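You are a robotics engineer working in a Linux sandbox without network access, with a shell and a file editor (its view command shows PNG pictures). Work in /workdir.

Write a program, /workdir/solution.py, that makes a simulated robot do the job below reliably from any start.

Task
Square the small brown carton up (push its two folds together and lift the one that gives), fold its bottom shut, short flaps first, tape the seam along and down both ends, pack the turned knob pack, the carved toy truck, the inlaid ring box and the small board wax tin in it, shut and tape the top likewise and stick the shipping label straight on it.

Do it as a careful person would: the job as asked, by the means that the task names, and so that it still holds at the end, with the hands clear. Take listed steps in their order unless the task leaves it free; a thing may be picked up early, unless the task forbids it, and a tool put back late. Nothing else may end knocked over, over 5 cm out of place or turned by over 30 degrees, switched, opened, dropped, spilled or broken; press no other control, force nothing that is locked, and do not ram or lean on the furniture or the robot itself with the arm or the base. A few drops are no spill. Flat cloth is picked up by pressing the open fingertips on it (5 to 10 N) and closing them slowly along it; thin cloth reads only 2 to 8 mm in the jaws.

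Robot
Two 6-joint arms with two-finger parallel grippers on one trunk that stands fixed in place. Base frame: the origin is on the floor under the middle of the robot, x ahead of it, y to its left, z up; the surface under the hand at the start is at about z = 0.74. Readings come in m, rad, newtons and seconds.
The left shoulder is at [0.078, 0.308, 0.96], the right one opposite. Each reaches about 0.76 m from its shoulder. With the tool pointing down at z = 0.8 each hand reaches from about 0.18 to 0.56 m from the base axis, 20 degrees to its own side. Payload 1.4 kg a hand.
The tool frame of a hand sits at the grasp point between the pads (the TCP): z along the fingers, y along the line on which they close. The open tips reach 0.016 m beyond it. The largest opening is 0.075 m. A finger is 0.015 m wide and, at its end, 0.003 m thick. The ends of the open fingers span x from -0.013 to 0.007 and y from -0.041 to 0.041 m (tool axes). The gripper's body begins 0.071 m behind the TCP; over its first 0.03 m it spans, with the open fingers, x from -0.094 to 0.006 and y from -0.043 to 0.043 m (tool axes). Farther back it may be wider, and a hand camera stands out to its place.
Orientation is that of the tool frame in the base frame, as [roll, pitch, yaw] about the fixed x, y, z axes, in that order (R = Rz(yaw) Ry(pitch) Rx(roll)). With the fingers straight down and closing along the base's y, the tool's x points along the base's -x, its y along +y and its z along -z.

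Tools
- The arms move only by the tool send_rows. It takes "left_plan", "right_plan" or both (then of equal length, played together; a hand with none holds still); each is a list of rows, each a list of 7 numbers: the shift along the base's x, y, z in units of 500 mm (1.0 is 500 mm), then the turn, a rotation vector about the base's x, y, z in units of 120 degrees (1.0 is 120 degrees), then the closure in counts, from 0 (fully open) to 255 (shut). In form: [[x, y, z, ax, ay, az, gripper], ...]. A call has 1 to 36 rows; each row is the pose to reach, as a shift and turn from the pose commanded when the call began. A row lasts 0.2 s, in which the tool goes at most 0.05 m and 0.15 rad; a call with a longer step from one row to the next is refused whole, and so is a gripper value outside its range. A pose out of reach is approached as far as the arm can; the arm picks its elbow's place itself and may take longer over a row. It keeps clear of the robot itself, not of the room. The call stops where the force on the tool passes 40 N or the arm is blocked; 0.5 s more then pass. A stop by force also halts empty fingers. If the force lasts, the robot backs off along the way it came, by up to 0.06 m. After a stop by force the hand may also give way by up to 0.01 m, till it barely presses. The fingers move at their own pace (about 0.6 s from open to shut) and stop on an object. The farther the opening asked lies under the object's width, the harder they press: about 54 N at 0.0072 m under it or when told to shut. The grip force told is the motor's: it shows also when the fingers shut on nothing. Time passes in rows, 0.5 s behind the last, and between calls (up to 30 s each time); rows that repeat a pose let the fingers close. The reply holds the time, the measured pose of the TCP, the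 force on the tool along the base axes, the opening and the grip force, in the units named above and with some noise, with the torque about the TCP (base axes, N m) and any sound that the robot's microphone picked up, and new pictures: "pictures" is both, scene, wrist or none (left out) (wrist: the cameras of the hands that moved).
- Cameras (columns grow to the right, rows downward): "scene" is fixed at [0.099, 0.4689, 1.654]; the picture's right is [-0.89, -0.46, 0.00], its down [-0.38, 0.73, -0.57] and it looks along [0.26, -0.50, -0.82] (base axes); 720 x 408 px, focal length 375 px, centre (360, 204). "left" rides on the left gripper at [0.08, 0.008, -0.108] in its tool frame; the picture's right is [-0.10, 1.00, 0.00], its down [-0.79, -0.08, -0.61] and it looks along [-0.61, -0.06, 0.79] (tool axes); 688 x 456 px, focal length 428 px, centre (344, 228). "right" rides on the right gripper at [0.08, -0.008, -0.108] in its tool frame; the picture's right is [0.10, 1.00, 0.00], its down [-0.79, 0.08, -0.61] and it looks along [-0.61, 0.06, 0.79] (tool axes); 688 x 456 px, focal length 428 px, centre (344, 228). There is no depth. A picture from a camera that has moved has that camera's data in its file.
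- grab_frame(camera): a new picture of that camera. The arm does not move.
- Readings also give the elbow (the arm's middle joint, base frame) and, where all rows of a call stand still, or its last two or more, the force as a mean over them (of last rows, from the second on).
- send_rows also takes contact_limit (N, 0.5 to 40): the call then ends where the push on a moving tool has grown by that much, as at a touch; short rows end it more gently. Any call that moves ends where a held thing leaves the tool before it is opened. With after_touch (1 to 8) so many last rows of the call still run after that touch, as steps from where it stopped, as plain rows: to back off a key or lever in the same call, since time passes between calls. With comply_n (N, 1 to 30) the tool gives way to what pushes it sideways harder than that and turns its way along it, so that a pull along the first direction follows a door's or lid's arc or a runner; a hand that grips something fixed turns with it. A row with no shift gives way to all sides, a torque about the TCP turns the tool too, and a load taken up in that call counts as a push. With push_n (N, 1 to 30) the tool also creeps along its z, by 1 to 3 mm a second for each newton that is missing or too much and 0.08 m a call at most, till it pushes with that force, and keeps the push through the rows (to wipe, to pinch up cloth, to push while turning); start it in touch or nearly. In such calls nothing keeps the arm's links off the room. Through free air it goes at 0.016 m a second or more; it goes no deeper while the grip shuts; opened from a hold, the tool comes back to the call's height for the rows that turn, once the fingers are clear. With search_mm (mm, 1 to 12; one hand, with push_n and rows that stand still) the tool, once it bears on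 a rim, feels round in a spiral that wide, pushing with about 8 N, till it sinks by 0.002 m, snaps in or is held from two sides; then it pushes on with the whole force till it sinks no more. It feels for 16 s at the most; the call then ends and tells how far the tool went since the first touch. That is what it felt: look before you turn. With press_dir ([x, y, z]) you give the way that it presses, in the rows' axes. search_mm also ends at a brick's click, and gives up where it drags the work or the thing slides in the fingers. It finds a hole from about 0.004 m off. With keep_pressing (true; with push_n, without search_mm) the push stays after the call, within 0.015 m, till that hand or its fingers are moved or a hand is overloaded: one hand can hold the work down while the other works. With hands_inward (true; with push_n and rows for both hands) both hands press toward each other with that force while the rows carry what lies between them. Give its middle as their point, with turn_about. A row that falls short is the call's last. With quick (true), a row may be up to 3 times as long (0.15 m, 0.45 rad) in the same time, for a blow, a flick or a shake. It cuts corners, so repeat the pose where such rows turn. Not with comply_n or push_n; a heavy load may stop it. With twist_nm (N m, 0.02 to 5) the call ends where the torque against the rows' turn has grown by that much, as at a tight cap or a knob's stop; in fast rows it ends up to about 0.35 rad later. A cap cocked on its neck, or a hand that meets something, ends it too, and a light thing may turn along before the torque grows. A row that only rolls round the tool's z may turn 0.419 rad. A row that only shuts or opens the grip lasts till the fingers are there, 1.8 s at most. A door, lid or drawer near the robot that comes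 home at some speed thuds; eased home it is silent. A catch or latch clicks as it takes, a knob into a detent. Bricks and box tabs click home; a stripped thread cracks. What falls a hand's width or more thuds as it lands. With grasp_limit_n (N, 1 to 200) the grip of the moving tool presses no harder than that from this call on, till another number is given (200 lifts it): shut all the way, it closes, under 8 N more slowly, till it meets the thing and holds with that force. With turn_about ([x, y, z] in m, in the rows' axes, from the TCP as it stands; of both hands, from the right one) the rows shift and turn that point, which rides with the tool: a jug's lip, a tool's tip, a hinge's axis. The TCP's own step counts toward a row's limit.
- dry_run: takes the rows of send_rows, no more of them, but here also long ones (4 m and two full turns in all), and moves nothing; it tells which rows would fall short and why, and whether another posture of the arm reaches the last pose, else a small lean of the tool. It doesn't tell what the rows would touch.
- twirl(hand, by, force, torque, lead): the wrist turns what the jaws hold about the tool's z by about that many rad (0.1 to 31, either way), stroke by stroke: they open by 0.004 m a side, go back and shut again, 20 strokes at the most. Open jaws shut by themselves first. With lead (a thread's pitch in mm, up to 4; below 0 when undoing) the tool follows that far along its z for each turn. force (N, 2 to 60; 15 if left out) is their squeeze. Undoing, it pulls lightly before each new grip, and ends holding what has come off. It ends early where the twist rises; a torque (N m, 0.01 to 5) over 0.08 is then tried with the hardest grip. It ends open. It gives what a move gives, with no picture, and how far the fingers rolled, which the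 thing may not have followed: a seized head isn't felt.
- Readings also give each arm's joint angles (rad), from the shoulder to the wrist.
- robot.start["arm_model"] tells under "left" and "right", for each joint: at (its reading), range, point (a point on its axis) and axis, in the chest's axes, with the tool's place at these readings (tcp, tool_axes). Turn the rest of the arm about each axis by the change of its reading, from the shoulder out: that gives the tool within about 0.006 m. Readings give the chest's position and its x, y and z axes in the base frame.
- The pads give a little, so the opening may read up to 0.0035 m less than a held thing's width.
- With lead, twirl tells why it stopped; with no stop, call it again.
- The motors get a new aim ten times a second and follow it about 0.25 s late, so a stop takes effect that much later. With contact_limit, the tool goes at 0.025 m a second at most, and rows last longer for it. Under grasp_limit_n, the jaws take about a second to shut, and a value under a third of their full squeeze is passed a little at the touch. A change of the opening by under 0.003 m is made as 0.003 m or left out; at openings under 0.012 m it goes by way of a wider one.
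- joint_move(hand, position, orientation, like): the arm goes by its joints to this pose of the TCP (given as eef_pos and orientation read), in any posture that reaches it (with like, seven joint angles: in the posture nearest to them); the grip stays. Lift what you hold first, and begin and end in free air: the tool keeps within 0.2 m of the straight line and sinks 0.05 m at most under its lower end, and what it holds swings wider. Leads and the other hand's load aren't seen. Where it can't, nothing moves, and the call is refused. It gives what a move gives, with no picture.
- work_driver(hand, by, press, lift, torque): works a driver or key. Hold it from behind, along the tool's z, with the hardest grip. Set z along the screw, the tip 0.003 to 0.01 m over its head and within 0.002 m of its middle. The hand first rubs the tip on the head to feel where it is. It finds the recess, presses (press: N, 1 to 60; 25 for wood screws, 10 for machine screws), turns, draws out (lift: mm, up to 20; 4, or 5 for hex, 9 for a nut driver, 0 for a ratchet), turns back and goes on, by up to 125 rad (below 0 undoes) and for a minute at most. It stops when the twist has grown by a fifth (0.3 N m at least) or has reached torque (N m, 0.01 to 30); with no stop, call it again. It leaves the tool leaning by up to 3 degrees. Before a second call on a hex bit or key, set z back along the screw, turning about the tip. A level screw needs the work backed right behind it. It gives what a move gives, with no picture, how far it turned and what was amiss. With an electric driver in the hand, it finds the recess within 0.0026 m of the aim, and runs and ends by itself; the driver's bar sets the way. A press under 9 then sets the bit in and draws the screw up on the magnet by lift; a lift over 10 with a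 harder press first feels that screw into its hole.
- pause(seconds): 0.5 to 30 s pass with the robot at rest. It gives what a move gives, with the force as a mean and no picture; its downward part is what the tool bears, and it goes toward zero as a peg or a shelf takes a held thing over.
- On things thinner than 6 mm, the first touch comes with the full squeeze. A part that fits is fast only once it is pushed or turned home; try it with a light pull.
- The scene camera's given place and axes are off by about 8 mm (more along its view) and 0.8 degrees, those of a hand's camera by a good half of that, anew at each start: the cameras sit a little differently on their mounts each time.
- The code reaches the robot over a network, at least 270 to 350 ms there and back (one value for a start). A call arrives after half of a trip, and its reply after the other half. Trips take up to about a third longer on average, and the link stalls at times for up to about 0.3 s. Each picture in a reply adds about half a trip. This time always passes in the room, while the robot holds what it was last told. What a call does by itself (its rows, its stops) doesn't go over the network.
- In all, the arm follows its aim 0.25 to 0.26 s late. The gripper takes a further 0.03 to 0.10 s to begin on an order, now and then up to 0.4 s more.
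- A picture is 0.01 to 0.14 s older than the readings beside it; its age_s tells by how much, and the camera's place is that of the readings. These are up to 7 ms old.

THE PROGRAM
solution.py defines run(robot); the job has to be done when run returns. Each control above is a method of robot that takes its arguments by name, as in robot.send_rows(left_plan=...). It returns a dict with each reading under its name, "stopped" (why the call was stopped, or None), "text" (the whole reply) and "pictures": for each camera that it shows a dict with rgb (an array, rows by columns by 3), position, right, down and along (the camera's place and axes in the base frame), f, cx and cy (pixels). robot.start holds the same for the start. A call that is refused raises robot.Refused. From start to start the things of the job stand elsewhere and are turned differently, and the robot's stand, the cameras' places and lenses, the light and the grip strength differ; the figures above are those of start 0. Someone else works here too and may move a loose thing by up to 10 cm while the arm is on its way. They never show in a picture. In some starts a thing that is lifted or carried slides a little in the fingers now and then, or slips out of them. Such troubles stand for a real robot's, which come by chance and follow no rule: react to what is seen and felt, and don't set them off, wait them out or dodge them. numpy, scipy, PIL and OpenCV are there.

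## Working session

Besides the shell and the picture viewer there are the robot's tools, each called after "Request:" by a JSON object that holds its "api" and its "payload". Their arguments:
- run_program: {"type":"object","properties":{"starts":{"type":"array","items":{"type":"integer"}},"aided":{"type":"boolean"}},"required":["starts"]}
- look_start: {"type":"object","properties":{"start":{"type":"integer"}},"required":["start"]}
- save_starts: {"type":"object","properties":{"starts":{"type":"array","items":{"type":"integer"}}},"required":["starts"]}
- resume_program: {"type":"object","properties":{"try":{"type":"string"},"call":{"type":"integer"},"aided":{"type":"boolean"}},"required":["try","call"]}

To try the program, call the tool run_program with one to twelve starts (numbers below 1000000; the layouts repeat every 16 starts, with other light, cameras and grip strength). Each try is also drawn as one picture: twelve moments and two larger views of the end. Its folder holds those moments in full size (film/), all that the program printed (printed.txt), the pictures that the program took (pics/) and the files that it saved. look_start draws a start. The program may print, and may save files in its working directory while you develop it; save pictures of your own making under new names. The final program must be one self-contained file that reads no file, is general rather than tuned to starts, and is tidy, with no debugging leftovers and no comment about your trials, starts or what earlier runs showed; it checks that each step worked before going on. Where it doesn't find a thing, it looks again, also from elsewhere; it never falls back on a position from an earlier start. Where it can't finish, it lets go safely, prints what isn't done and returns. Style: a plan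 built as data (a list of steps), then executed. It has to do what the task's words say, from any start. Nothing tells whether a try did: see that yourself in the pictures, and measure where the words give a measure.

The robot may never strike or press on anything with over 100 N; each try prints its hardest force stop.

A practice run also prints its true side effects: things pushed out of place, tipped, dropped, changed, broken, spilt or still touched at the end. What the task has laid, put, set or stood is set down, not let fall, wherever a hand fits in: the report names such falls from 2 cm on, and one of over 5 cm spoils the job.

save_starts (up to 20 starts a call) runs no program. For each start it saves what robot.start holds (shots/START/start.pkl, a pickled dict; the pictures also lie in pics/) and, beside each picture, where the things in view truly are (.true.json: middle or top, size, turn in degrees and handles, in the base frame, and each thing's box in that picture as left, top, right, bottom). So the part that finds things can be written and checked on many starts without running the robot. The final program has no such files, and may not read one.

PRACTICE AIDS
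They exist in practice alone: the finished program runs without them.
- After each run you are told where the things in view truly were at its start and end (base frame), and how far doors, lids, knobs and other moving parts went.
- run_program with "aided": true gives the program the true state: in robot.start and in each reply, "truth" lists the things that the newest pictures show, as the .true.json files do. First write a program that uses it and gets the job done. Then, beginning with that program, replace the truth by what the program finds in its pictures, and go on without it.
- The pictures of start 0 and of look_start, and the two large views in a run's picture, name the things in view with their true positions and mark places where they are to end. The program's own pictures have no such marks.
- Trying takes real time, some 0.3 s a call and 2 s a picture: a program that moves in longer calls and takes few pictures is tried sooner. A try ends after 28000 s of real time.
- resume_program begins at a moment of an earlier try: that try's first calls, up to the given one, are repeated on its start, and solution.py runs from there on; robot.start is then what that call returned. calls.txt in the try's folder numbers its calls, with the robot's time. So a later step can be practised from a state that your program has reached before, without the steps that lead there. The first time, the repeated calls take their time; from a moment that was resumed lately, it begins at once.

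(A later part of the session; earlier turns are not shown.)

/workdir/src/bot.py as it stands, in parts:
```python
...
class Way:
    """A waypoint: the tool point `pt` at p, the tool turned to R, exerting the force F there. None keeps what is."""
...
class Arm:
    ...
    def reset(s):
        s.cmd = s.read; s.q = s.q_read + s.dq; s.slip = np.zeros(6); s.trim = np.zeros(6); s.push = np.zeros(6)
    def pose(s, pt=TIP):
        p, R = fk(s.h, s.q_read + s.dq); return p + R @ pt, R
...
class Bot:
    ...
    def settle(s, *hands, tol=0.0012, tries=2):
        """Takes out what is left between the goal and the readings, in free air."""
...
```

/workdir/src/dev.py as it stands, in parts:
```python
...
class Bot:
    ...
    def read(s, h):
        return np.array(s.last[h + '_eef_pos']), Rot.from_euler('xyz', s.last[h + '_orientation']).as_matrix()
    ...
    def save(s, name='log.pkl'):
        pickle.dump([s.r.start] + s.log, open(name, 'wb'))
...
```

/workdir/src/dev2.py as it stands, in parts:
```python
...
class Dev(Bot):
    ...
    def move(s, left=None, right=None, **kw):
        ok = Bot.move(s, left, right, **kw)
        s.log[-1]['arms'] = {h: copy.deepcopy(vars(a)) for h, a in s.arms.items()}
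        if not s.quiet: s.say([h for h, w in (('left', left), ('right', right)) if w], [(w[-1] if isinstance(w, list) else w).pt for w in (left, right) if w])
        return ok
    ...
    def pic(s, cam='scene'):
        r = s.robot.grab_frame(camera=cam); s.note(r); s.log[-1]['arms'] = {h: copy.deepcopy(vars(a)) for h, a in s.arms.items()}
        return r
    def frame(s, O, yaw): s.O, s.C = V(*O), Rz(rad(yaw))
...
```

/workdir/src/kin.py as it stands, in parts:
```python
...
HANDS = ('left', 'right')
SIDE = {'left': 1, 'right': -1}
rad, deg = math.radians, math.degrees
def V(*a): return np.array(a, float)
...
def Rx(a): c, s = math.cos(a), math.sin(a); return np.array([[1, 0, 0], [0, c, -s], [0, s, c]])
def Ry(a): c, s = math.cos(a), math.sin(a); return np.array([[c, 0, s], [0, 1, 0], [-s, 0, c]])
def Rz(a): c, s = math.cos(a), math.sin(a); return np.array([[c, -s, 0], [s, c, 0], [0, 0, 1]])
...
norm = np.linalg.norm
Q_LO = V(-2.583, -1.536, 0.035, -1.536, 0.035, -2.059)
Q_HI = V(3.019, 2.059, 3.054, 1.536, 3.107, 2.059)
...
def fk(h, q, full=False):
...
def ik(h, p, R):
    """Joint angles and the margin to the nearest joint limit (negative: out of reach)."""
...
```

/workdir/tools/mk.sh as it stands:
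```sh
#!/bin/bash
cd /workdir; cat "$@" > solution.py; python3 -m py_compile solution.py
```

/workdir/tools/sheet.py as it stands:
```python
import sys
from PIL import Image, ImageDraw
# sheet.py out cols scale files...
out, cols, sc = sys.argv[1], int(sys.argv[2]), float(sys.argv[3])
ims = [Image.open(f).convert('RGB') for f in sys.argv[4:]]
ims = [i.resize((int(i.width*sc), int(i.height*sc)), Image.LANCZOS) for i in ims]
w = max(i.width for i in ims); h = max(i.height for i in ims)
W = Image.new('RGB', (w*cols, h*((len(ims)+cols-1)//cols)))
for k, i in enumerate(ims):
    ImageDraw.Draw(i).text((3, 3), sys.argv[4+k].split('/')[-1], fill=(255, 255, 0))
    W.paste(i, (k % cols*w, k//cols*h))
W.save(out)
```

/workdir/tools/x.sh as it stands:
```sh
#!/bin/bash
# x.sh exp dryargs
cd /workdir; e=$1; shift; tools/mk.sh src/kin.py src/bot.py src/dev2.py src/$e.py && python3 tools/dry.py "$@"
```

View /workdir/pics/a.png

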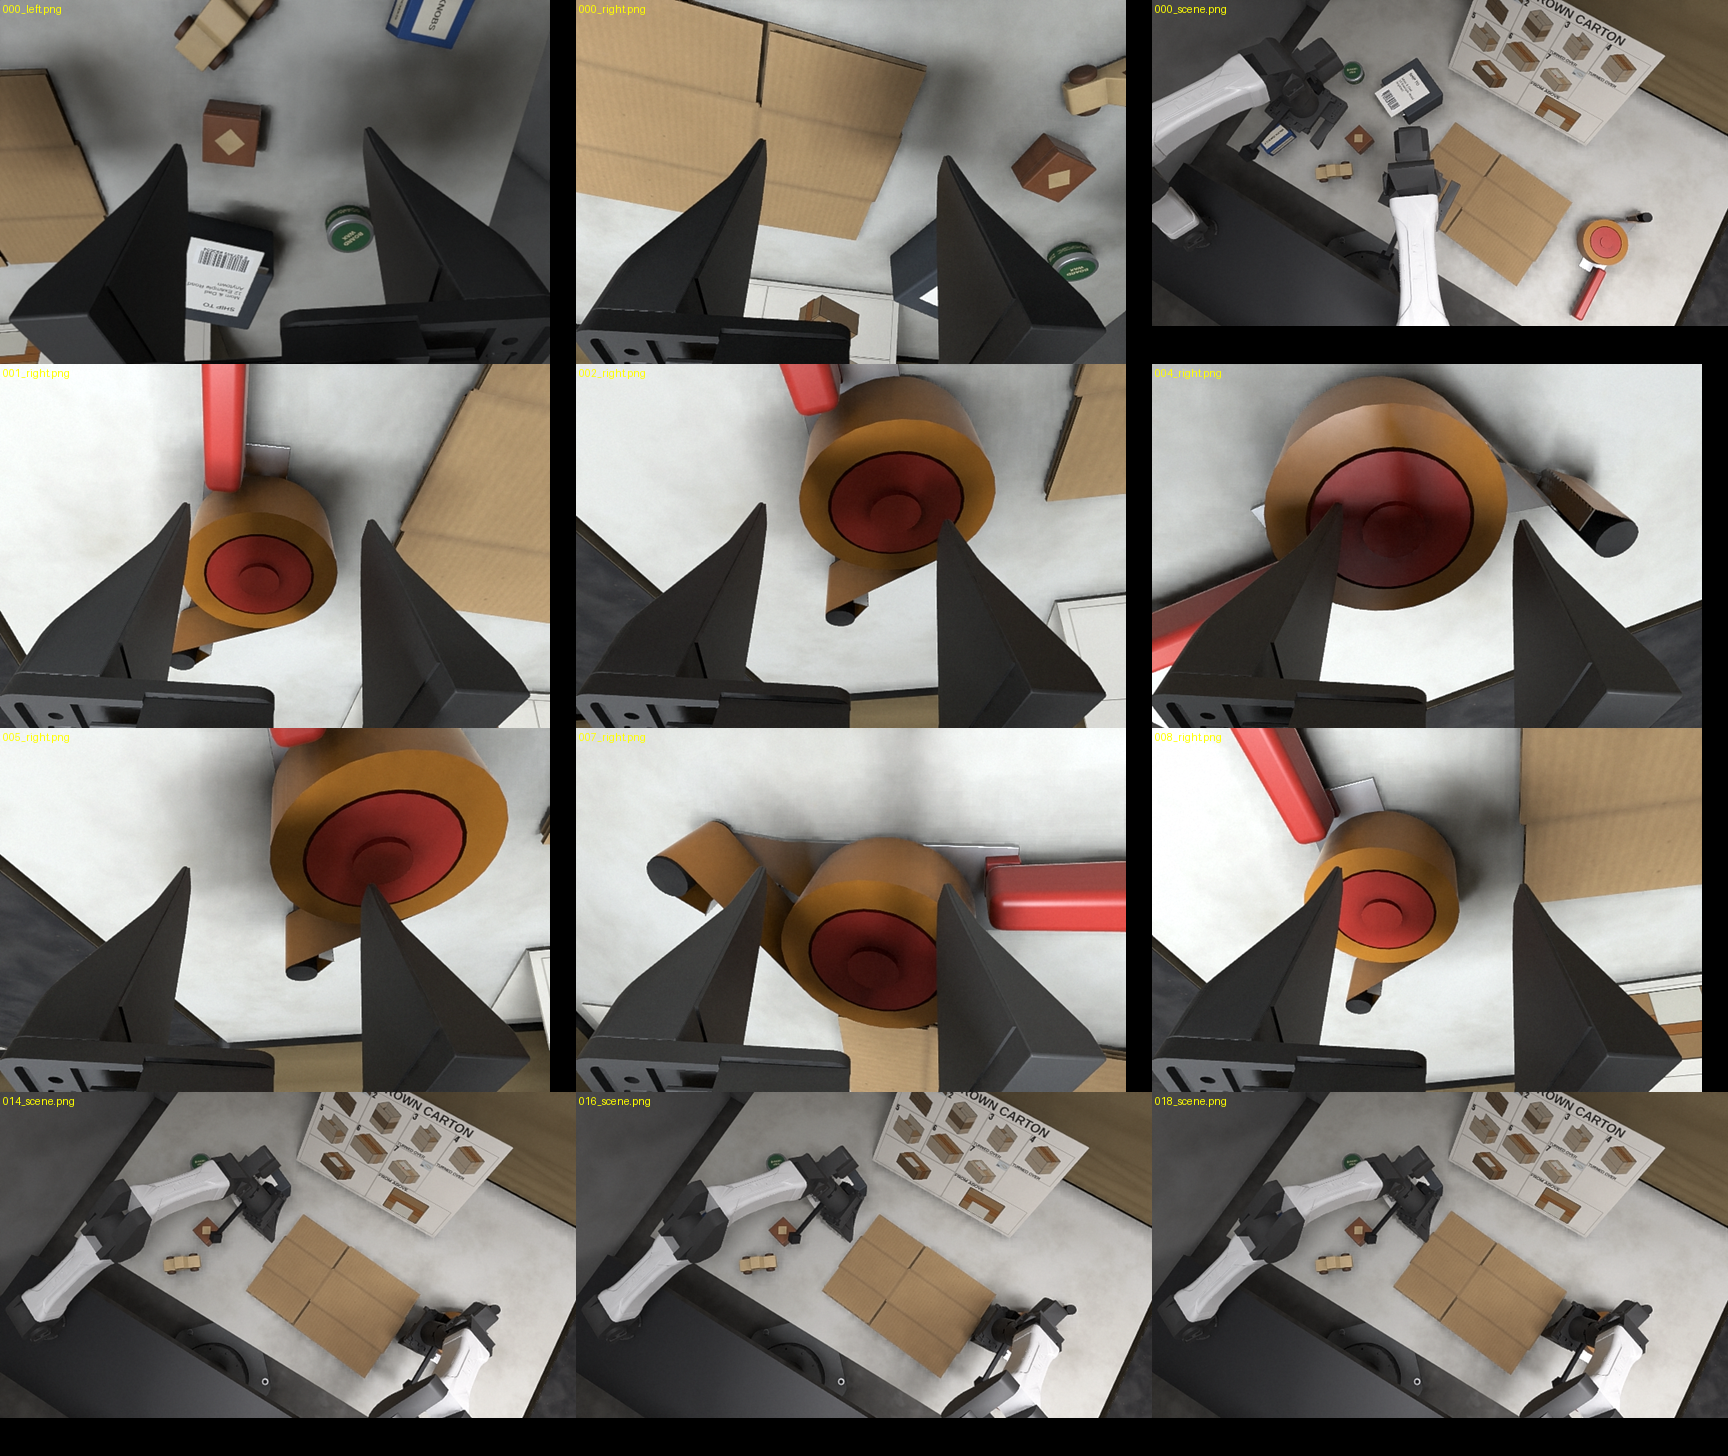

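```bash
cd /workdir; python3 - <<'E'
from PIL import Image
a=Image.open('runs/006_start9/pics/004_right.png').crop((380,60,688,280)).resize((924,660),Image.LANCZOS)
b=Image.open('runs/006_start9/pics/007_right.png').crop((60,80,368,300)).resize((924,660),Image.LANCZOS)
W=Image.new('RGB',(1848,660));W.paste(a,(0,0));W.paste(b,(924,0));W.save('pics/a.png')
E
python3 tools/sheet.py pics/b.png 3 0.8 $(ls runs/007_start9/pics/*.png | tail -12); cat src/e3.py | head -50
```

```text
def make(robot): return Bot(robot, 9)
TIP = V(-0.003, 0, 0.016)
def main(b):
    C = Rz(rad(-95.2)); O = V(0.464, -0.133, 0.74)
    W = lambda x, y, z: O + C @ V(x, y, z)
    def hand(tilt, fwd): return C @ Ry(rad(tilt)) @ Rx(rad(fwd)) @ Rz(rad(90)) @ DOWN
    def tip(h, x, z, tilt, F=(0, 0)):
        R = hand(tilt, 12 if h == 'left' else 0); return (*lean(h, W(x, 0, z) - R @ TIP, R, (TIP, C @ V(F[0], 0, F[1]))), 255)
    def both(l, r, **k):
        b.go({'left': [tip('left', *l)], 'right': [tip('right', *r)]}, say=False, **k); say()
    def say():
        o = f'#{b.n}'
        for h in HANDS:
            p, R = b.pose(h); o += f" {h[0]} {np.round(C.T @ (p + R @ TIP - O) * 1000)} F {np.round(C.T @ b.last[h + '_wrist_force'])}"
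        print(o)
    both((-0.13, 0.10, -10), (0.275, 0.12, 5))
    both((-0.125, 0.01, -10), (0.275, 0.01, 5), step=0.02)
    both((-0.125, 0.0, -10, (0, -3)), (0.275, 0.0, 5, (0, -2)), step=0.01, hold=1)
    both((-0.113, 0.0, -10, (4, -3)), (0.263, 0.0, 5, (-4, -2)), step=0.01, hold=1)
    both((-0.113, 0.0, -10, (10, -3)), (0.263, 0.0, 5, (-10, 0)), step=0.01, hold=2)
    b.pic()
    for a0, a1 in [(2, 10), (10, 25), (25, 50)]:
        way = []
        for a in np.linspace(a0, a1, 6)[1:]:
            r = rad(a); f = 10 if a < 15 else 6 if a < 30 else 3
            way.append(tip('right', 0.113 + 0.148 * math.cos(r), 0.148 * math.sin(r) - 0.004, min(5 + a, 40), (-f, 2)))
        b.go({'right': way}, step=0.01, hold=1, say=False); say()
        b.pic()
```

View /workdir/pics/a.png

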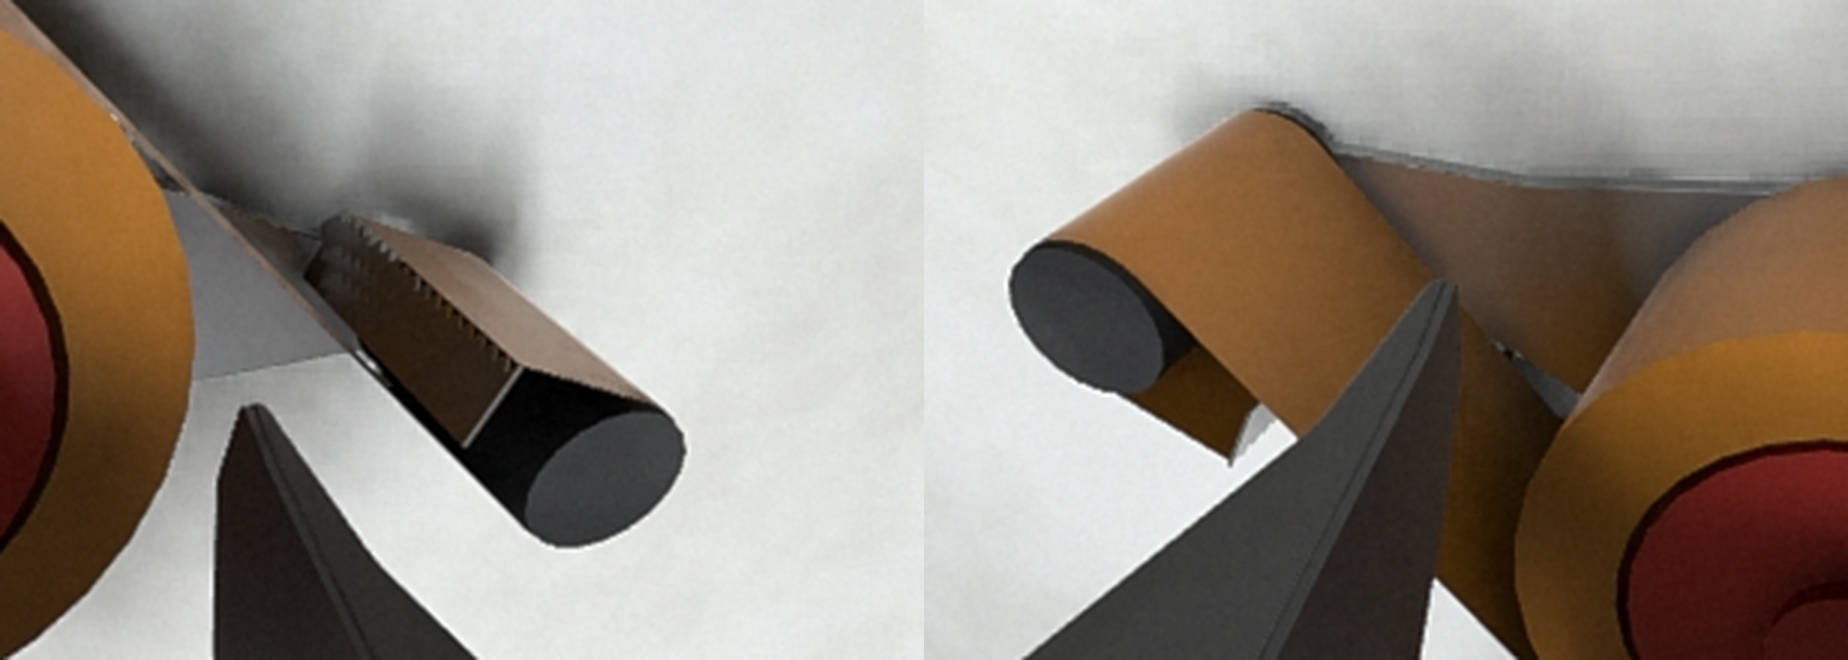

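View /workdir/pics/b.png

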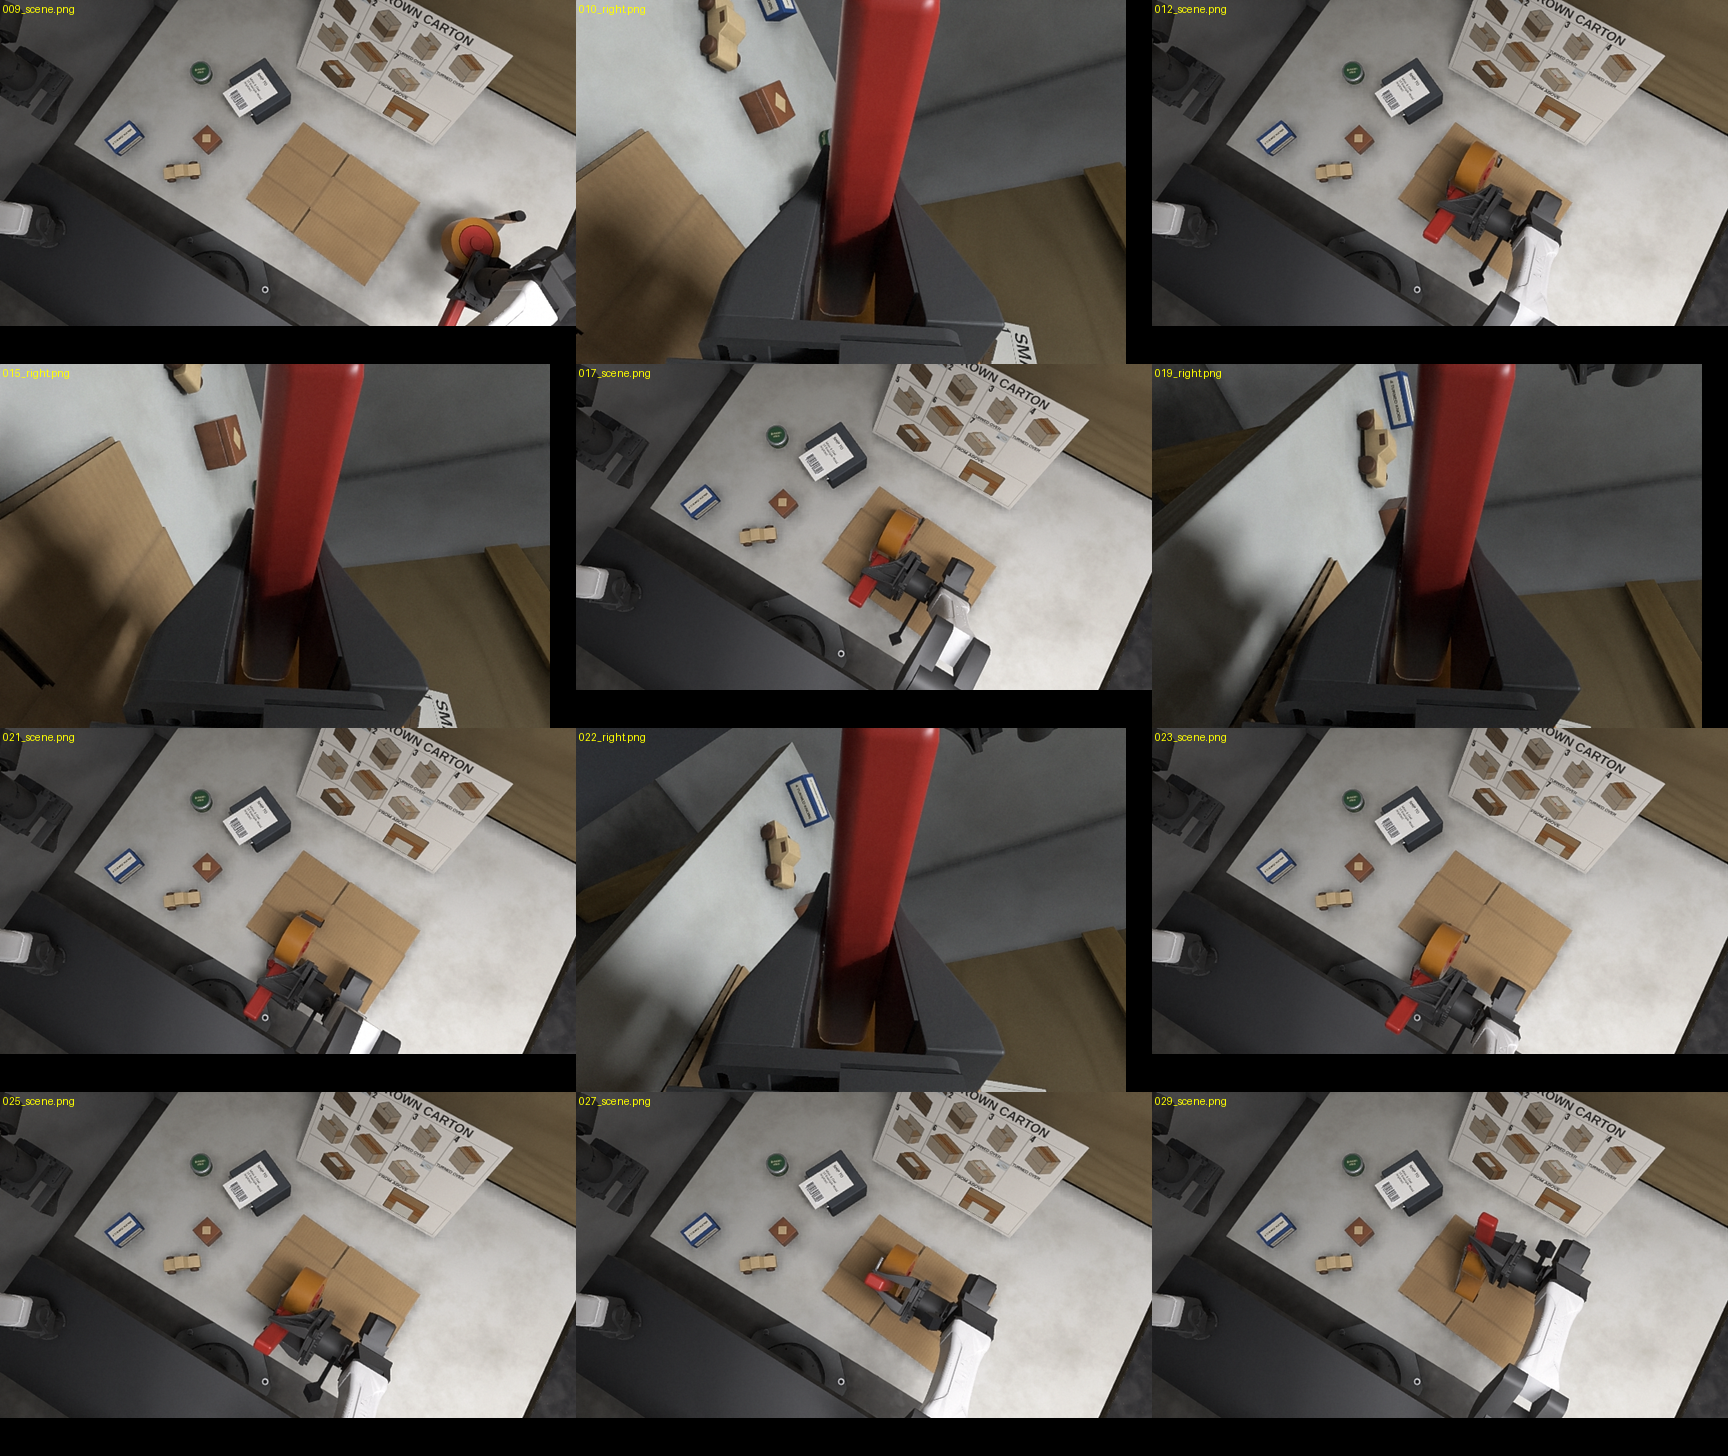

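```bash
cd /workdir; cat /tmp/g1.py; cat tools/body.py | head -70; cat src/e9.py; python3 tools/sheet.py pics/a.png 2 1 runs/018_start9/film/11_100s.png runs/018_start9/film/09_88s.png
```

```text
import sys; sys.path.insert(0,'/workdir/src')
from kin import *
TIP=V(-0.002,0,0.016)
def clamp(C,h,rho,piv):
    # tool z inward, tool y up at rho=0, tool x toward the robot
    s=SIDE[h]; z=V(s,0,0); x=V(0,-1,0); B=np.c_[x,np.cross(z,x),z]
    return C@Rx(rad(rho))@B@Ry(rad(piv))
for (x,y,yaw) in ((0.33,-0.08,-90),(0.44,-0.08,-90),(0.33,-0.08,-70),(0.44,-0.08,-70),(0.38,0,-90)):
  C=Rz(rad(yaw)); print(x,y,yaw)
  for h in HANDS:
    o=''
    for rho in range(-150,211,30):
        ok=[]
        for piv in range(-60,61,5):
            R=clamp(C,h,rho,piv); p=V(x,y,0.92)+C@V(-SIDE[h]*0.113,0,0)-R@TIP
            if ik(h,p,R)[1]>0.07: ok.append(piv)
        runs=[(a) for a in ok if a-5 not in ok or a+5 not in ok]
        o+=f' {rho}:'+','.join(map(str,runs))
    print(' ',h[0],o)
print('----')
for (x,y,z) in ((0.33,-0.05,0.82),(0.33,-0.05,1.0),(0.33,-0.05,1.08),(0.44,-0.05,0.82),(0.44,-0.05,1.0),(0.44,-0.05,1.08),(0.5,-0.05,1.05)):
  C=Rz(rad(-90)); print(x,y,z)
  for h in HANDS:
    o=''
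    for rho in list(range(-120,61,15)):
        ok=[]
        for piv in range(-70,0,5):
            R=clamp(C,h,rho,piv); p=V(x,y,z)+C@V(-SIDE[h]*0.113,0,0)-R@TIP
            if ik(h,p,R)[1]>0.05: ok.append(-piv)
        runs=[(a) for a in ok if a-5 not in ok or a+5 not in ok]
        o+=f' {rho}:'+','.join(map(str,runs))
    print(' ',h[0],o)
import sys,re; sys.path.insert(0,'/workdir/src')
from kin import *
from scipy.optimize import least_squares, minimize
D=pickle.load(open('/workdir/runs/019_start9/id.pkl','rb'))
free=[];hit=[];why={}
for way,r in D:
    m=re.search(r'\(row (\d+): ([^;]*);',r['text'])
    n=36
    if m:
        why[m.group(2)]=why.get(m.group(2),0)+1; n=int(m.group(1))-1
        if 'body' in m.group(2): hit.append(ik('left',*way[n])[0])
    free+=[ik('left',*way[k])[0] for k in range(max(0,n-3),n)]
print(why,len(free),len(hit))
def pts(q):
    p,R,P,_=fk('left',q,True)
    return np.array([P[2],(P[2]+P[3])/2,0.25*P[2]+0.75*P[3],P[3],P[4],p+R@V(-0.044,0,-0.125),p+R@V(-0.044,0,-0.085),p+R@V(-0.08,0,-0.085),p+R@V(0,0,-0.085),p+R@V(-0.044,0.03,-0.085),p+R@V(-0.044,-0.03,-0.085),p+R@V(0.08,0.008,-0.108),p+R@V(0.04,0.008,-0.12),p+R@V(-0.02,0,-0.04),p+R@V(0,0,0.01)])
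F=np.array([pts(q) for q in free]);H=np.array([pts(q) for q in hit])

from scipy.optimize import differential_evolution
R0=V(.04,.03,.03,.035,.035,.033,.03,.015,.012,.015,.015,.02,.008,.015,.004)
def box(X,lo,hi):
    d=np.maximum(lo-X,X-hi); return norm(np.maximum(d,0),axis=-1)+np.minimum(d.max(-1),0)
def clear(X,b):
    return np.stack([box(X,V(-1,-b[3],b[1]),V(b[0],b[3],b[2])),box(X,V(-1,-b[6],0),V(b[5],b[6],b[7])), box(X,V(0.06,0.3,0.8),V(0.06,0.3,0.96))-b[8]]).min(0)-R0-b[4]
def cost(b): return np.log1p((np.r_[np.minimum(clear(F,b).min(1),0),np.maximum(clear(H,b).min(1),0)*2]/0.004)**2).sum()
s=differential_evolution(cost,[(0.1,0.3),(0.7,0.95),(0.8,1.0),(0.3,0.6),(0,0.03),(-0.1,0.15),(0.01,0.2),(1.0,1.6),(0.02,0.08)],seed=1,maxiter=90,popsize=10,tol=1e-3); print(s.x.round(3),s.fun)
a=s.x
c=clear(H,a); print(np.sort(c.min(1)*1000).round()[::3]); f=clear(F,a); print(np.sort(f.min(1)*1000).round()[:40:2],f.argmin(1)[np.argsort(f.min(1))[:20]])
for i in np.argsort(-c.min(1))[:8]: print(round(c[i].min()*1000),hit[i].round(2),[tuple((H[i,k]*1000).round().astype(int).tolist()) for k in (3,4,11,14)])
def run(robot):
    rng = np.random.default_rng(1); out = []
    rd = lambda r, h: (np.array(r[h + '_eef_pos']), Rot.from_euler('xyz', r[h + '_orientation']).as_matrix())
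    cmd = {h: rd(robot.start, h) for h in HANDS}
    row = lambda h, p, R: [*map(float, (p - cmd[h][0]) / 0.5), *map(float, logR(R @ cmd[h][1].T) / rad(120)), 255]
    goal = {'left': (V(0.35, 0.3, 1.0), tool(0, 45)), 'right': (V(0.2, -0.65, 1.05), tool(-70, 45))}
    r = robot.send_rows(**{h + '_plan': [row(h, cmd[h][0] + (goal[h][0] - cmd[h][0]) * k, rotv(logR(goal[h][1] @ cmd[h][1].T) * k) @ cmd[h][1]) for k in np.arange(1, 21) / 20] for h in HANDS})
    cmd = goal; h = 'left'; q0 = ik(h, *goal[h])[0]
    t0 = time.time()
    for k in range(260):
        while True:
            p = V(rng.uniform(0.12, 0.42), rng.uniform(-0.3, 0.4), rng.uniform(0.75, 1.08))
            R = tool(rng.uniform(-100, 40), rng.uniform(0, 100), rng.uniform(-120, 120))
            q, m = ik(h, p, R)
            if m < 0.05: continue
            P = fk(h, q, True)[2]; cam = p + R @ V(0.08, 0, -0.108)
            if min(P[3][0], P[4][0], cam[0], p[0]) < 0.26 and min(P[3][2], P[4][2], cam[2]) > 0.77: break
        qm = q0.copy(); qm[0] = q[0]; qm[4:] = q[4:]
        way = [fk(h, q0 + (qm - q0) * j / 6) for j in range(1, 7)] + [fk(h, qm + (q - qm) * j / 30) for j in range(1, 31)]
        try: r = robot.dry_run(left_plan=[row(h, *w) for w in way])
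        except robot.Refused as e: print(e); continue
        out.append((way, {a: b for a, b in r.items() if a != 'pictures'}))
        if k < 4: print({a: b for a, b in r.items() if a != 'pictures'}.keys(), r['text'][:330])
    pickle.dump(out, open('id.pkl', 'wb'))
```

View /workdir/pics/a.png

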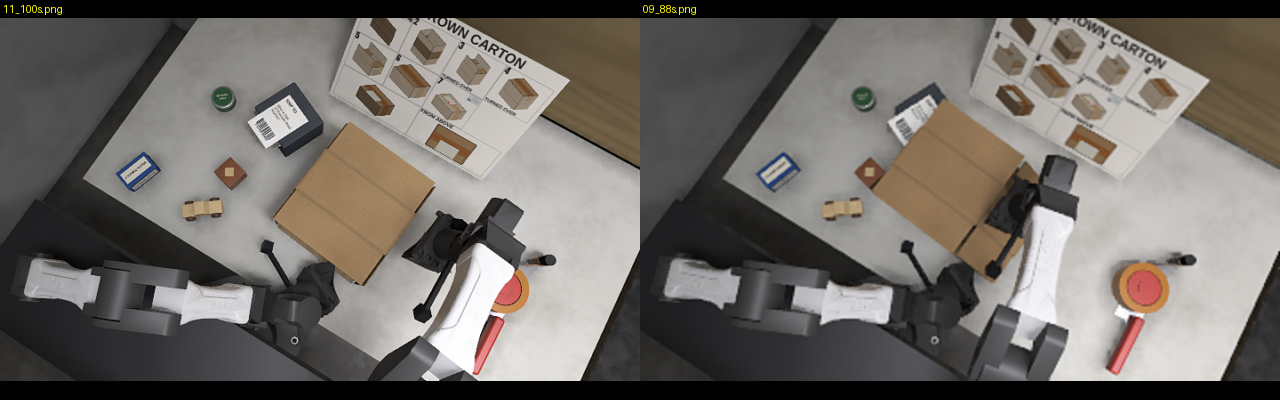

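```bash
cd /workdir; cat >> src/kin.py <<'E'
HULL = np.array([[-0.044, 0, -0.125, 0.033], [-0.044, 0, -0.085, 0.03], [-0.08, 0, -0.085, 0.015], [0, 0, -0.085, 0.012], [-0.044, 0.03, -0.085, 0.015],
                 [-0.044, -0.03, -0.085, 0.015], [0.08, 0, -0.108, 0.02], [0.04, 0, -0.12, 0.008], [-0.02, 0, -0.04, 0.015], [0, 0, 0.01, 0.004]])
def balls(h, q):
    """The arm as balls: middles and radii."""
    p, R, P, _ = fk(h, q, True)
    arm = [P[2], (P[2] + P[3]) / 2, 0.25 * P[2] + 0.75 * P[3], P[3], P[4]]
    return np.vstack([arm, p + HULL[:, :3] @ R.T]), np.r_[0.04, 0.03, 0.03, 0.035, 0.035, HULL[:, 3]]
def from_box(X, lo, hi):
    d = np.maximum(lo - X, X - hi)
    return norm(np.maximum(d, 0), axis=-1) + np.minimum(d.max(-1), 0)
def room(h, q):
    """How far the arm stays from the robot's own body."""
    X, r = balls(h, q); y = 0.3 * SIDE[h]
    return (np.min([from_box(X, V(-1, -0.42, 0.822), V(0.165, 0.42, 0.845)), from_box(X, V(-1, -0.074, 0), V(-0.032, 0.074, 1.25)),
                    from_box(X, V(0.06, y, 0.8), V(0.06, y, 0.96)) - 0.057], 0) - r).min() - 0.015
E
cat > src/e10.py <<'E'
def make(robot): return Dev(robot, 9, ('018_start9', 41))
def clamp(C, h, rho, piv=-35):
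    s = SIDE[h]; z = V(s, 0, 0); x = V(0, -1, 0)
    return C @ Rx(rad(rho)) @ np.c_[x, np.cross(z, x), z] @ Ry(rad(piv))
def main(b):
    b.frame((0.491, -0.127, 0.74), -96); W, F = b.W, b.F
    b.move(left=Way(b.left.pose()[0] + V(0, 0, 0.05)), right=Way(W(200, -40, 200)), step=0.015)
    b.move(left=Way(W(30, -150, 200)))
    b.move(left=[Way(W(-100, -150, 230), clamp(b.C, 'left', -45), 0, joints=True), Way(W(-150, 0, 200), clamp(b.C, 'left', -35))], right=Way(W(150, 0, 200), clamp(b.C, 'right', -35), 0, joints=True))
    b.pic()
    def both(c, C, rho, d, f):
        return {h: Way(c + C @ V(-SIDE[h] * d, 0, 0), clamp(C, h, rho), F=C @ V(SIDE[h] * f, 0, 0)) for h in HANDS}
    def seq(L): return {h: [w[h] for w in L] for h in HANDS}
    c0 = W(5, 0, 85)
    b.move(**both(c0 + V(0, 0, 0.05), b.C, -30, 0.128, 0), hold=1)
    b.move(**both(c0, b.C, -30, 0.125, 0), hold=1); b.settle(*HANDS)
    b.move(**both(c0, b.C, -30, 0.1135, 5), step=0.005, hold=2)
    b.pic()
    c1 = V(0.40, -0.10, 0.91); C1 = Rz(rad(-90))
    b.move(**seq([both(c0 + V(-0.01, 0, 0.03), b.C, -30, 0.1135, 5), both(c1, C1, -30, 0.1135, 5)]), step=0.015, hold=1)
    b.move(**seq([both(c1, C1, r, 0.1135, 5) for r in range(-45, -121, -15)]), turn=0.08, hold=1)
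    b.pic()
E
tools/x.sh e10 018_start9 41
```

```text
#52 l [-116 -116 179] F[-2 -2 11] r [83 -95 176] F[-1 -2 0] bb=-1 bt=-1 lb=1 lW=87 rb=-0 rW=87 c[491 -127 742] -96 t0
TROUBLE the left arm cannot reach [0.4   0.013 0.91 ] [ 0.34  0.35  2.2  -0.05  0.76  2.05]
```

```bash
cd /workdir; cat > /tmp/g2.py <<'E'
import sys; sys.path.insert(0,'/workdir/src')
from kin import *
TIP=V(-0.002,0,0.016)
def clamp(C,h,rho,piv):
    s=SIDE[h]; z=V(s,0,0); x=V(0,-1,0); B=np.c_[x,np.cross(z,x),z]
    return C@Rx(rad(rho))@B@Ry(rad(piv))
for (x,y,z,yaw) in ((0.49,-0.127,0.825,-96),(0.40,-0.1,0.825,-90),(0.40,-0.1,0.91,-90),(0.36,-0.1,0.91,-90),(0.36,0,0.91,-90)):
  C=Rz(rad(yaw)); print(x,y,z,yaw)
  for piv in (-25,-35,-45):
   for h in HANDS:
    o=''
    for rho in (10,0,-10,-20,-30,-60,-90,-100,-110,-120,-130):
        R=clamp(C,h,rho,piv); p=V(x,y,z)+C@V(-SIDE[h]*0.113,0,0)-R@TIP
        q,m=ik(h,p,R); o+=f' {rho}:{deg(m):.0f}j{np.minimum(q-Q_LO,Q_HI-q).argmin()+1}'+('!' if room(h,q)<0.01 else '')
    print(' ',piv,h[0],o)
E
python3 /tmp/g2.py
```

```text
0.49 -0.127 0.825 -96
  -25 l  10:-0j4 0:8j4 -10:17j4 -20:22j6 -30:19j6 -60:10j6 -90:5j6 -100:4j6 -110:4j6 -120:5j6 -130:3j4
  -25 r  10:-25j4 0:-5j4 -10:11j5 -20:12j5 -30:14j5 -60:20j5 -90:25j5 -100:18j4 -110:7j4 -120:-3j4 -130:-13j4
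  -35 l  10:-7j4 0:2j4 -10:12j4 -20:22j6 -30:19j6 -60:12j6 -90:9j6 -100:9j6 -110:9j6 -120:1j4 -130:-13j4
  -35 r  10:-29j4 0:-12j4 -10:7j4 -20:23j5 -30:24j5 -60:29j5 -90:34j5 -100:22j4 -110:10j4 -120:-3j4 -130:-16j4
  -45 l  10:-13j4 0:-3j4 -10:8j4 -20:21j4 -30:19j6 -60:12j6 -90:10j6 -100:10j6 -110:4j4 -120:-12j4 -130:-27j4
  -45 r  10:-34j4 0:-19j4 -10:-2j4 -20:18j4 -30:35j5 -60:39j5 -90:38j4 -100:24j4 -110:10j4 -120:-5j4 -130:-22j4
0.4 -0.1 0.825 -90
  -25 l  10:-26j4 0:-19j4 -10:-10j4 -20:-2j4 -30:8j4 -60:2j6 -90:-8j6 -100:-10j6 -110:-12j6 -120:-13j6 -130:-12j6
  -25 r  10:-52j4 0:-19j4 -10:6j5 -20:8j5 -30:11j5 -60:20j5 -90:27j5 -100:23j4 -110:15j4 -120:7j4 -130:-1j4
  -35 l  10:-33j4 0:-25j4 -10:-15j4 -20:-4j4 -30:9j4 -60:4j6 -90:-2j6 -100:-3j6 -110:-3j6 -120:-2j6 -130:-0j6
  -35 r  10:-48j4 0:-27j4 -10:-2j4 -20:17j5 -30:20j5 -60:28j5 -90:35j5 -100:29j4 -110:19j4 -120:9j4 -130:-1j4
  -45 l  10:-39j4 0:-30j4 -10:-18j4 -20:-5j4 -30:10j4 -60:4j6 -90:-0j6 -100:-0j6 -110:1j6 -120:2j6 -130:5j6
  -45 r  10:-53j4 0:-36j4 -10:-14j4 -20:10j4 -30:25j3 -60:38j5 -90:44j4 -100:32j4 -110:20j4 -120:9j4 -130:-2j4
0.4 -0.1 0.91 -90
  -25 l  10:-13j4 0:-5j4 -10:5j4 -20:15j4 -30:14j6 -60:2j6 -90:-8j6 -100:-10j6 -110:-12j6 -120:-13j6 -130:-12j6
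  -25 r  10:-42j4 0:-5j4 -10:6j5 -20:8j5 -30:11j5 -60:20j5 -90:18j4 -100:10j4 -110:3j4 -120:-4j4 -130:-11j4
  -35 l  10:-21j4 0:-10j4 -10:3j4 -20:16j4 -30:15j6 -60:4j6 -90:-2j6 -100:-3j6 -110:-3j6 -120:-2j6 -130:-0j6
  -35 r  10:-37j4 0:-11j4 -10:16j5 -20:17j5 -30:20j5 -60:28j5 -90:24j4 -100:15j4 -110:5j4 -120:-4j4 -130:-12j4
  -45 l  10:-27j4 0:-14j4 -10:1j4 -20:18j4 -30:14j6 -60:4j6 -90:-0j6 -100:-0j6 -110:1j6 -120:2j6 -130:5j6
  -45 r  10:-41j4 0:-19j4 -10:8j4 -20:20j3 -30:26j3 -60:38j5 -90:27j4 -100:16j4 -110:6j4 -120:-5j4 -130:-15j4
0.36 -0.1 0.91 -90
  -25 l  10:-21j4 0:-12j4 -10:-2j4 -20:8j4 -30:13j6 -60:-1j6 -90:-11j6 -100:-14j6 -110:-16j6 -120:-18j6 -130:-18j6
  -25 r  10:-63j4 0:-13j4 -10:4j5 -20:7j5 -30:10j5 -60:20j5 -90:20j4 -100:14j4 -110:7j4 -120:1j4 -130:-6j4
  -35 l  10:-29j4 0:-17j4 -10:-4j4 -20:9j4 -30:13j6 -60:2j6 -90:-5j6 -100:-7j6 -110:-7j6 -120:-6j6 -130:-4j6
  -35 r  10:-51j4 0:-20j4 -10:13j5 -20:15j5 -30:18j5 -60:28j5 -90:26j4 -100:18j4 -110:9j4 -120:1j4 -130:-6j4
  -45 l  10:-36j4! 0:-22j4 -10:-5j4 -20:12j4 -30:12j6 -60:1j6 -90:-3j6 -100:-3j6 -110:-2j6 -120:-1j6 -130:2j6
  -45 r  10:-55j4! 0:-29j4 -10:4j4 -20:12j3 -30:18j3 -60:37j5 -90:29j4 -100:19j4 -110:10j4 -120:1j4 -130:-8j4
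0.36 0 0.91 -90
  -25 l  10:-31j4 0:-16j4 -10:-1j4 -20:16j4 -30:22j3 -60:23j5 -90:23j5 -100:23j5 -110:23j5 -120:23j5 -130:15j4
  -25 r  10:-31j4 0:-16j4 -10:-1j4 -20:16j4 -30:22j3 -60:23j5 -90:23j5 -100:23j5 -110:23j5 -120:23j5 -130:15j4
  -35 l  10:-40j4 0:-24j4 -10:-6j4 -20:13j4 -30:16j3 -60:24j6 -90:23j6 -100:24j6 -110:24j6 -120:20j4 -130:9j4
  -35 r  10:-40j4 0:-24j4 -10:-6j4 -20:13j4 -30:16j3 -60:24j6 -90:23j6 -100:24j6 -110:24j6 -120:20j4 -130:9j4
  -45 l  10:-49j4! 0:-33j4 -10:-11j4 -20:8j3 -30:11j3 -60:20j6 -90:20j6 -100:21j6 -110:21j6 -120:15j4 -130:4j4
  -45 r  10:-49j4! 0:-33j4 -10:-11j4 -20:8j3 -30:11j3 -60:20j6 -90:20j6 -100:21j6 -110:21j6 -120:15j4 -130:4j4
```

```bash
cd /workdir; python3 - <<'E'
s=open('src/e10.py').read()
s=s.replace("c1 = V(0.40, -0.10, 0.91)","c1 = V(0.39, -0.04, 0.91)").replace("range(-45, -121, -15)","(-45, -60, -75, -90, -105, -115)").replace("-30, 0.1","-25, 0.1")
open('src/e10.py','w').write(s)
E
tools/x.sh e10 018_start9 41
```

```text
dry ok
```

Request:
{"api": "resume_program", "payload": {"try": "018_start9", "call": 41, "aided": true}}

```text
start 9: the program ran to its end; ended at 115 s after 6 calls; force stops 0; side effects: gp label is still touched; picture: runs/020_start9/film.png
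truly, at the start (base frame, m): small brown carton middle [0.464, -0.133, 0.742], turned -95.0 degrees; turned knob pack middle [0.32, 0.332, 0.758], turned -18.0 degrees; small brown carton inside top [0.419, -0.129, 0.818], turned -95.0 degrees; carved toy truck middle [0.323, 0.158, 0.759], turned -51.0 degrees; inlaid ring box middle [0.426, 0.146, 0.759], turned -104.0 degrees; small board wax tin middle [0.573, 0.263, 0.755], turned -50.0 degrees; shipping label middle [0.575, 0.106, 0.815], turned -115.0 degrees; small brown carton left bottom flap middle [0.382, -0.091, 0.748], turned to 0.0 degrees (shut 90.0, open 0.0); small brown carton front bottom flap middle [0.375, -0.125, 0.742], turned to 0.0 degrees (shut 90.0, open 0.0); small brown carton left wall middle [0.467, -0.098, 0.748], turned to 2.0 degrees (shut 90.0, open 0.0); small brown carton back bottom flap middle [0.362, -0.274, 0.751], turned to 0.0 degrees (shut 90.0, open 0.0); small brown carton left top flap middle [0.552, -0.106, 0.748], turned to 0.0 degrees (shut 90.0, open 0.0); small brown carton back wall middle [0.45, -0.283, 0.751], turned to 178.0 degrees (shut 90.0, open 0.0); small brown carton front top flap middle [0.552, -0.141, 0.742], turned to 0.0 degrees (shut 90.0, open 0.0); label feeder middle [0.599, 0.095, 0.777], turned -115.0 degrees; small brown carton back top flap middle [0.538, -0.291, 0.751], turned to 0.0 degrees (shut 90.0, open 0.0)
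truly, at the end (base frame, m): small brown carton middle [0.501, -0.125, 0.742], turned -102.0 degrees; turned knob pack middle [0.32, 0.332, 0.758], turned -18.0 degrees; carved toy truck middle [0.323, 0.158, 0.759], turned -51.0 degrees; inlaid ring box middle [0.426, 0.146, 0.759], turned -104.0 degrees; small board wax tin middle [0.573, 0.263, 0.755], turned -50.0 degrees; shipping label middle [0.575, 0.106, 0.816], turned -115.0 degrees; small brown carton right wall middle [0.478, -0.238, 0.819], turned to 87.1 degrees (shut 90.0, open 0.0); small brown carton left bottom flap middle [0.44, -0.002, 0.819], turned to 0.9 degrees (shut 90.0, open 0.0); small brown carton left wall middle [0.523, -0.019, 0.819], turned to 87.1 degrees (shut 90.0, open 0.0); small brown carton right bottom flap middle [0.395, -0.221, 0.818], turned to -0.5 degrees (shut 90.0, open 0.0); small brown carton right top flap middle [0.561, -0.255, 0.818], turned to 0.0 degrees (shut 90.0, open 0.0); label feeder middle [0.599, 0.095, 0.777], turned -115.0 degrees; small brown carton back wall middle [0.5, -0.132, 0.895], turned to 92.9 degrees (shut 90.0, open 0.0); small brown carton left top flap middle [0.606, -0.037, 0.819], turned to 1.3 degrees (shut 90.0, open 0.0); small brown carton back bottom flap middle [0.413, -0.114, 0.894], turned to 1.5 degrees (shut 90.0, open 0.0); small brown carton back top flap middle [0.587, -0.15, 0.896], turned to -1.2 degrees (shut 90.0, open 0.0)
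truly, parts that move: small brown carton left bottom flap turns from 90 (shut) to 0 (open) degrees: 0 at the start, 0 to 0.9 on the way, 0.9 at the end; small brown carton front bottom flap turns from 90 (shut) to 0 (open) degrees: 0 at the start, 0 to 3.2 on the way, 0 at the end; small brown carton left wall turns from 90 (shut) to 0 (open) degrees: 2 at the start, 2 to 87.1 on the way, 87.1 at the end; small brown carton back bottom flap turns from 90 (shut) to 0 (open) degrees: 0 at the start, -1 to 1.5 on the way, 1.5 at the end; small brown carton left top flap turns from 90 (shut) to 0 (open) degrees: 0 at the start, 0 to 1.3 on the way, 1.3 at the end; small brown carton back wall turns from 90 (shut) to 0 (open) degrees: 178 at the start, 45 to 178 on the way, 92.9 at the end; small brown carton front top flap turns from 90 (shut) to 0 (open) degrees: 0 at the start, 0 to 0.4 on the way, 0.4 at the end; small brown carton back top flap turns from 90 (shut) to 0 (open) degrees: 0 at the start, -7.3 to 0 on the way, -1.2 at the end
#42 l [22 -143 9] F[4 3 -1] r [202 -40 198] F[-0 -0 -0] bb=-1 bt=-1 rb=-0 rW=87 c[491 -127 742] -96 t0
#43 l [-6 -179 138] F[1 -0 -1] bb=-1 bt=-1 rb=-0 rW=87 c[491 -127 742] -96 t0
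#44 l [-179 -23 147] F[1 -3 2] r [151 0 197] F[0 2 -0] bb=2 bt=-1 rb=-0 rW=87 c[501 -125 742] -102 t0
#46 l [-162 -30 98] F[-11 -22 12] r [134 -0 134] F[0 0 1] bb=2 lb=1 lt=1 lW=87 rb=-0 rW=87 c[501 -125 742] -102 t0
  NOTE None ['left hand out of reach, approached as far as the arm can: row 1 (row 1: joint 4 at its end (1 is at the shoulder); short by 0.023 m and 0.017 rad)']
#47 l [-163 -30 98] F[-8 -22 12] r [130 -3 109] F[0 -2 2] bb=2 lb=1 lt=1 lW=87 rb=-0 rW=87 c[501 -125 742] -102 t0
TROUBLE the left arm cannot reach [0.48  0.033 0.837] [ 0.22  1.11  2.05 -1.56  0.67  1.78]
```

```bash
cd /workdir; python3 - <<'E'
s=open('src/e10.py').read()
s=s.replace("('018_start9', 41)","('020_start9', 43)")
s=s.replace("""    b.move(left=Way(b.left.pose()[0] + V(0, 0, 0.05)), right=Way(W(200, -40, 200)), step=0.015)
    b.move(left=Way(W(30, -150, 200)))
""","    b.left.reset()\n    b.move(left=Way(W(0, -170, 220)))\n")
open('src/e10.py','w').write(s)
E
tools/x.sh e10 020_start9 43
```

```text
dry ok
```

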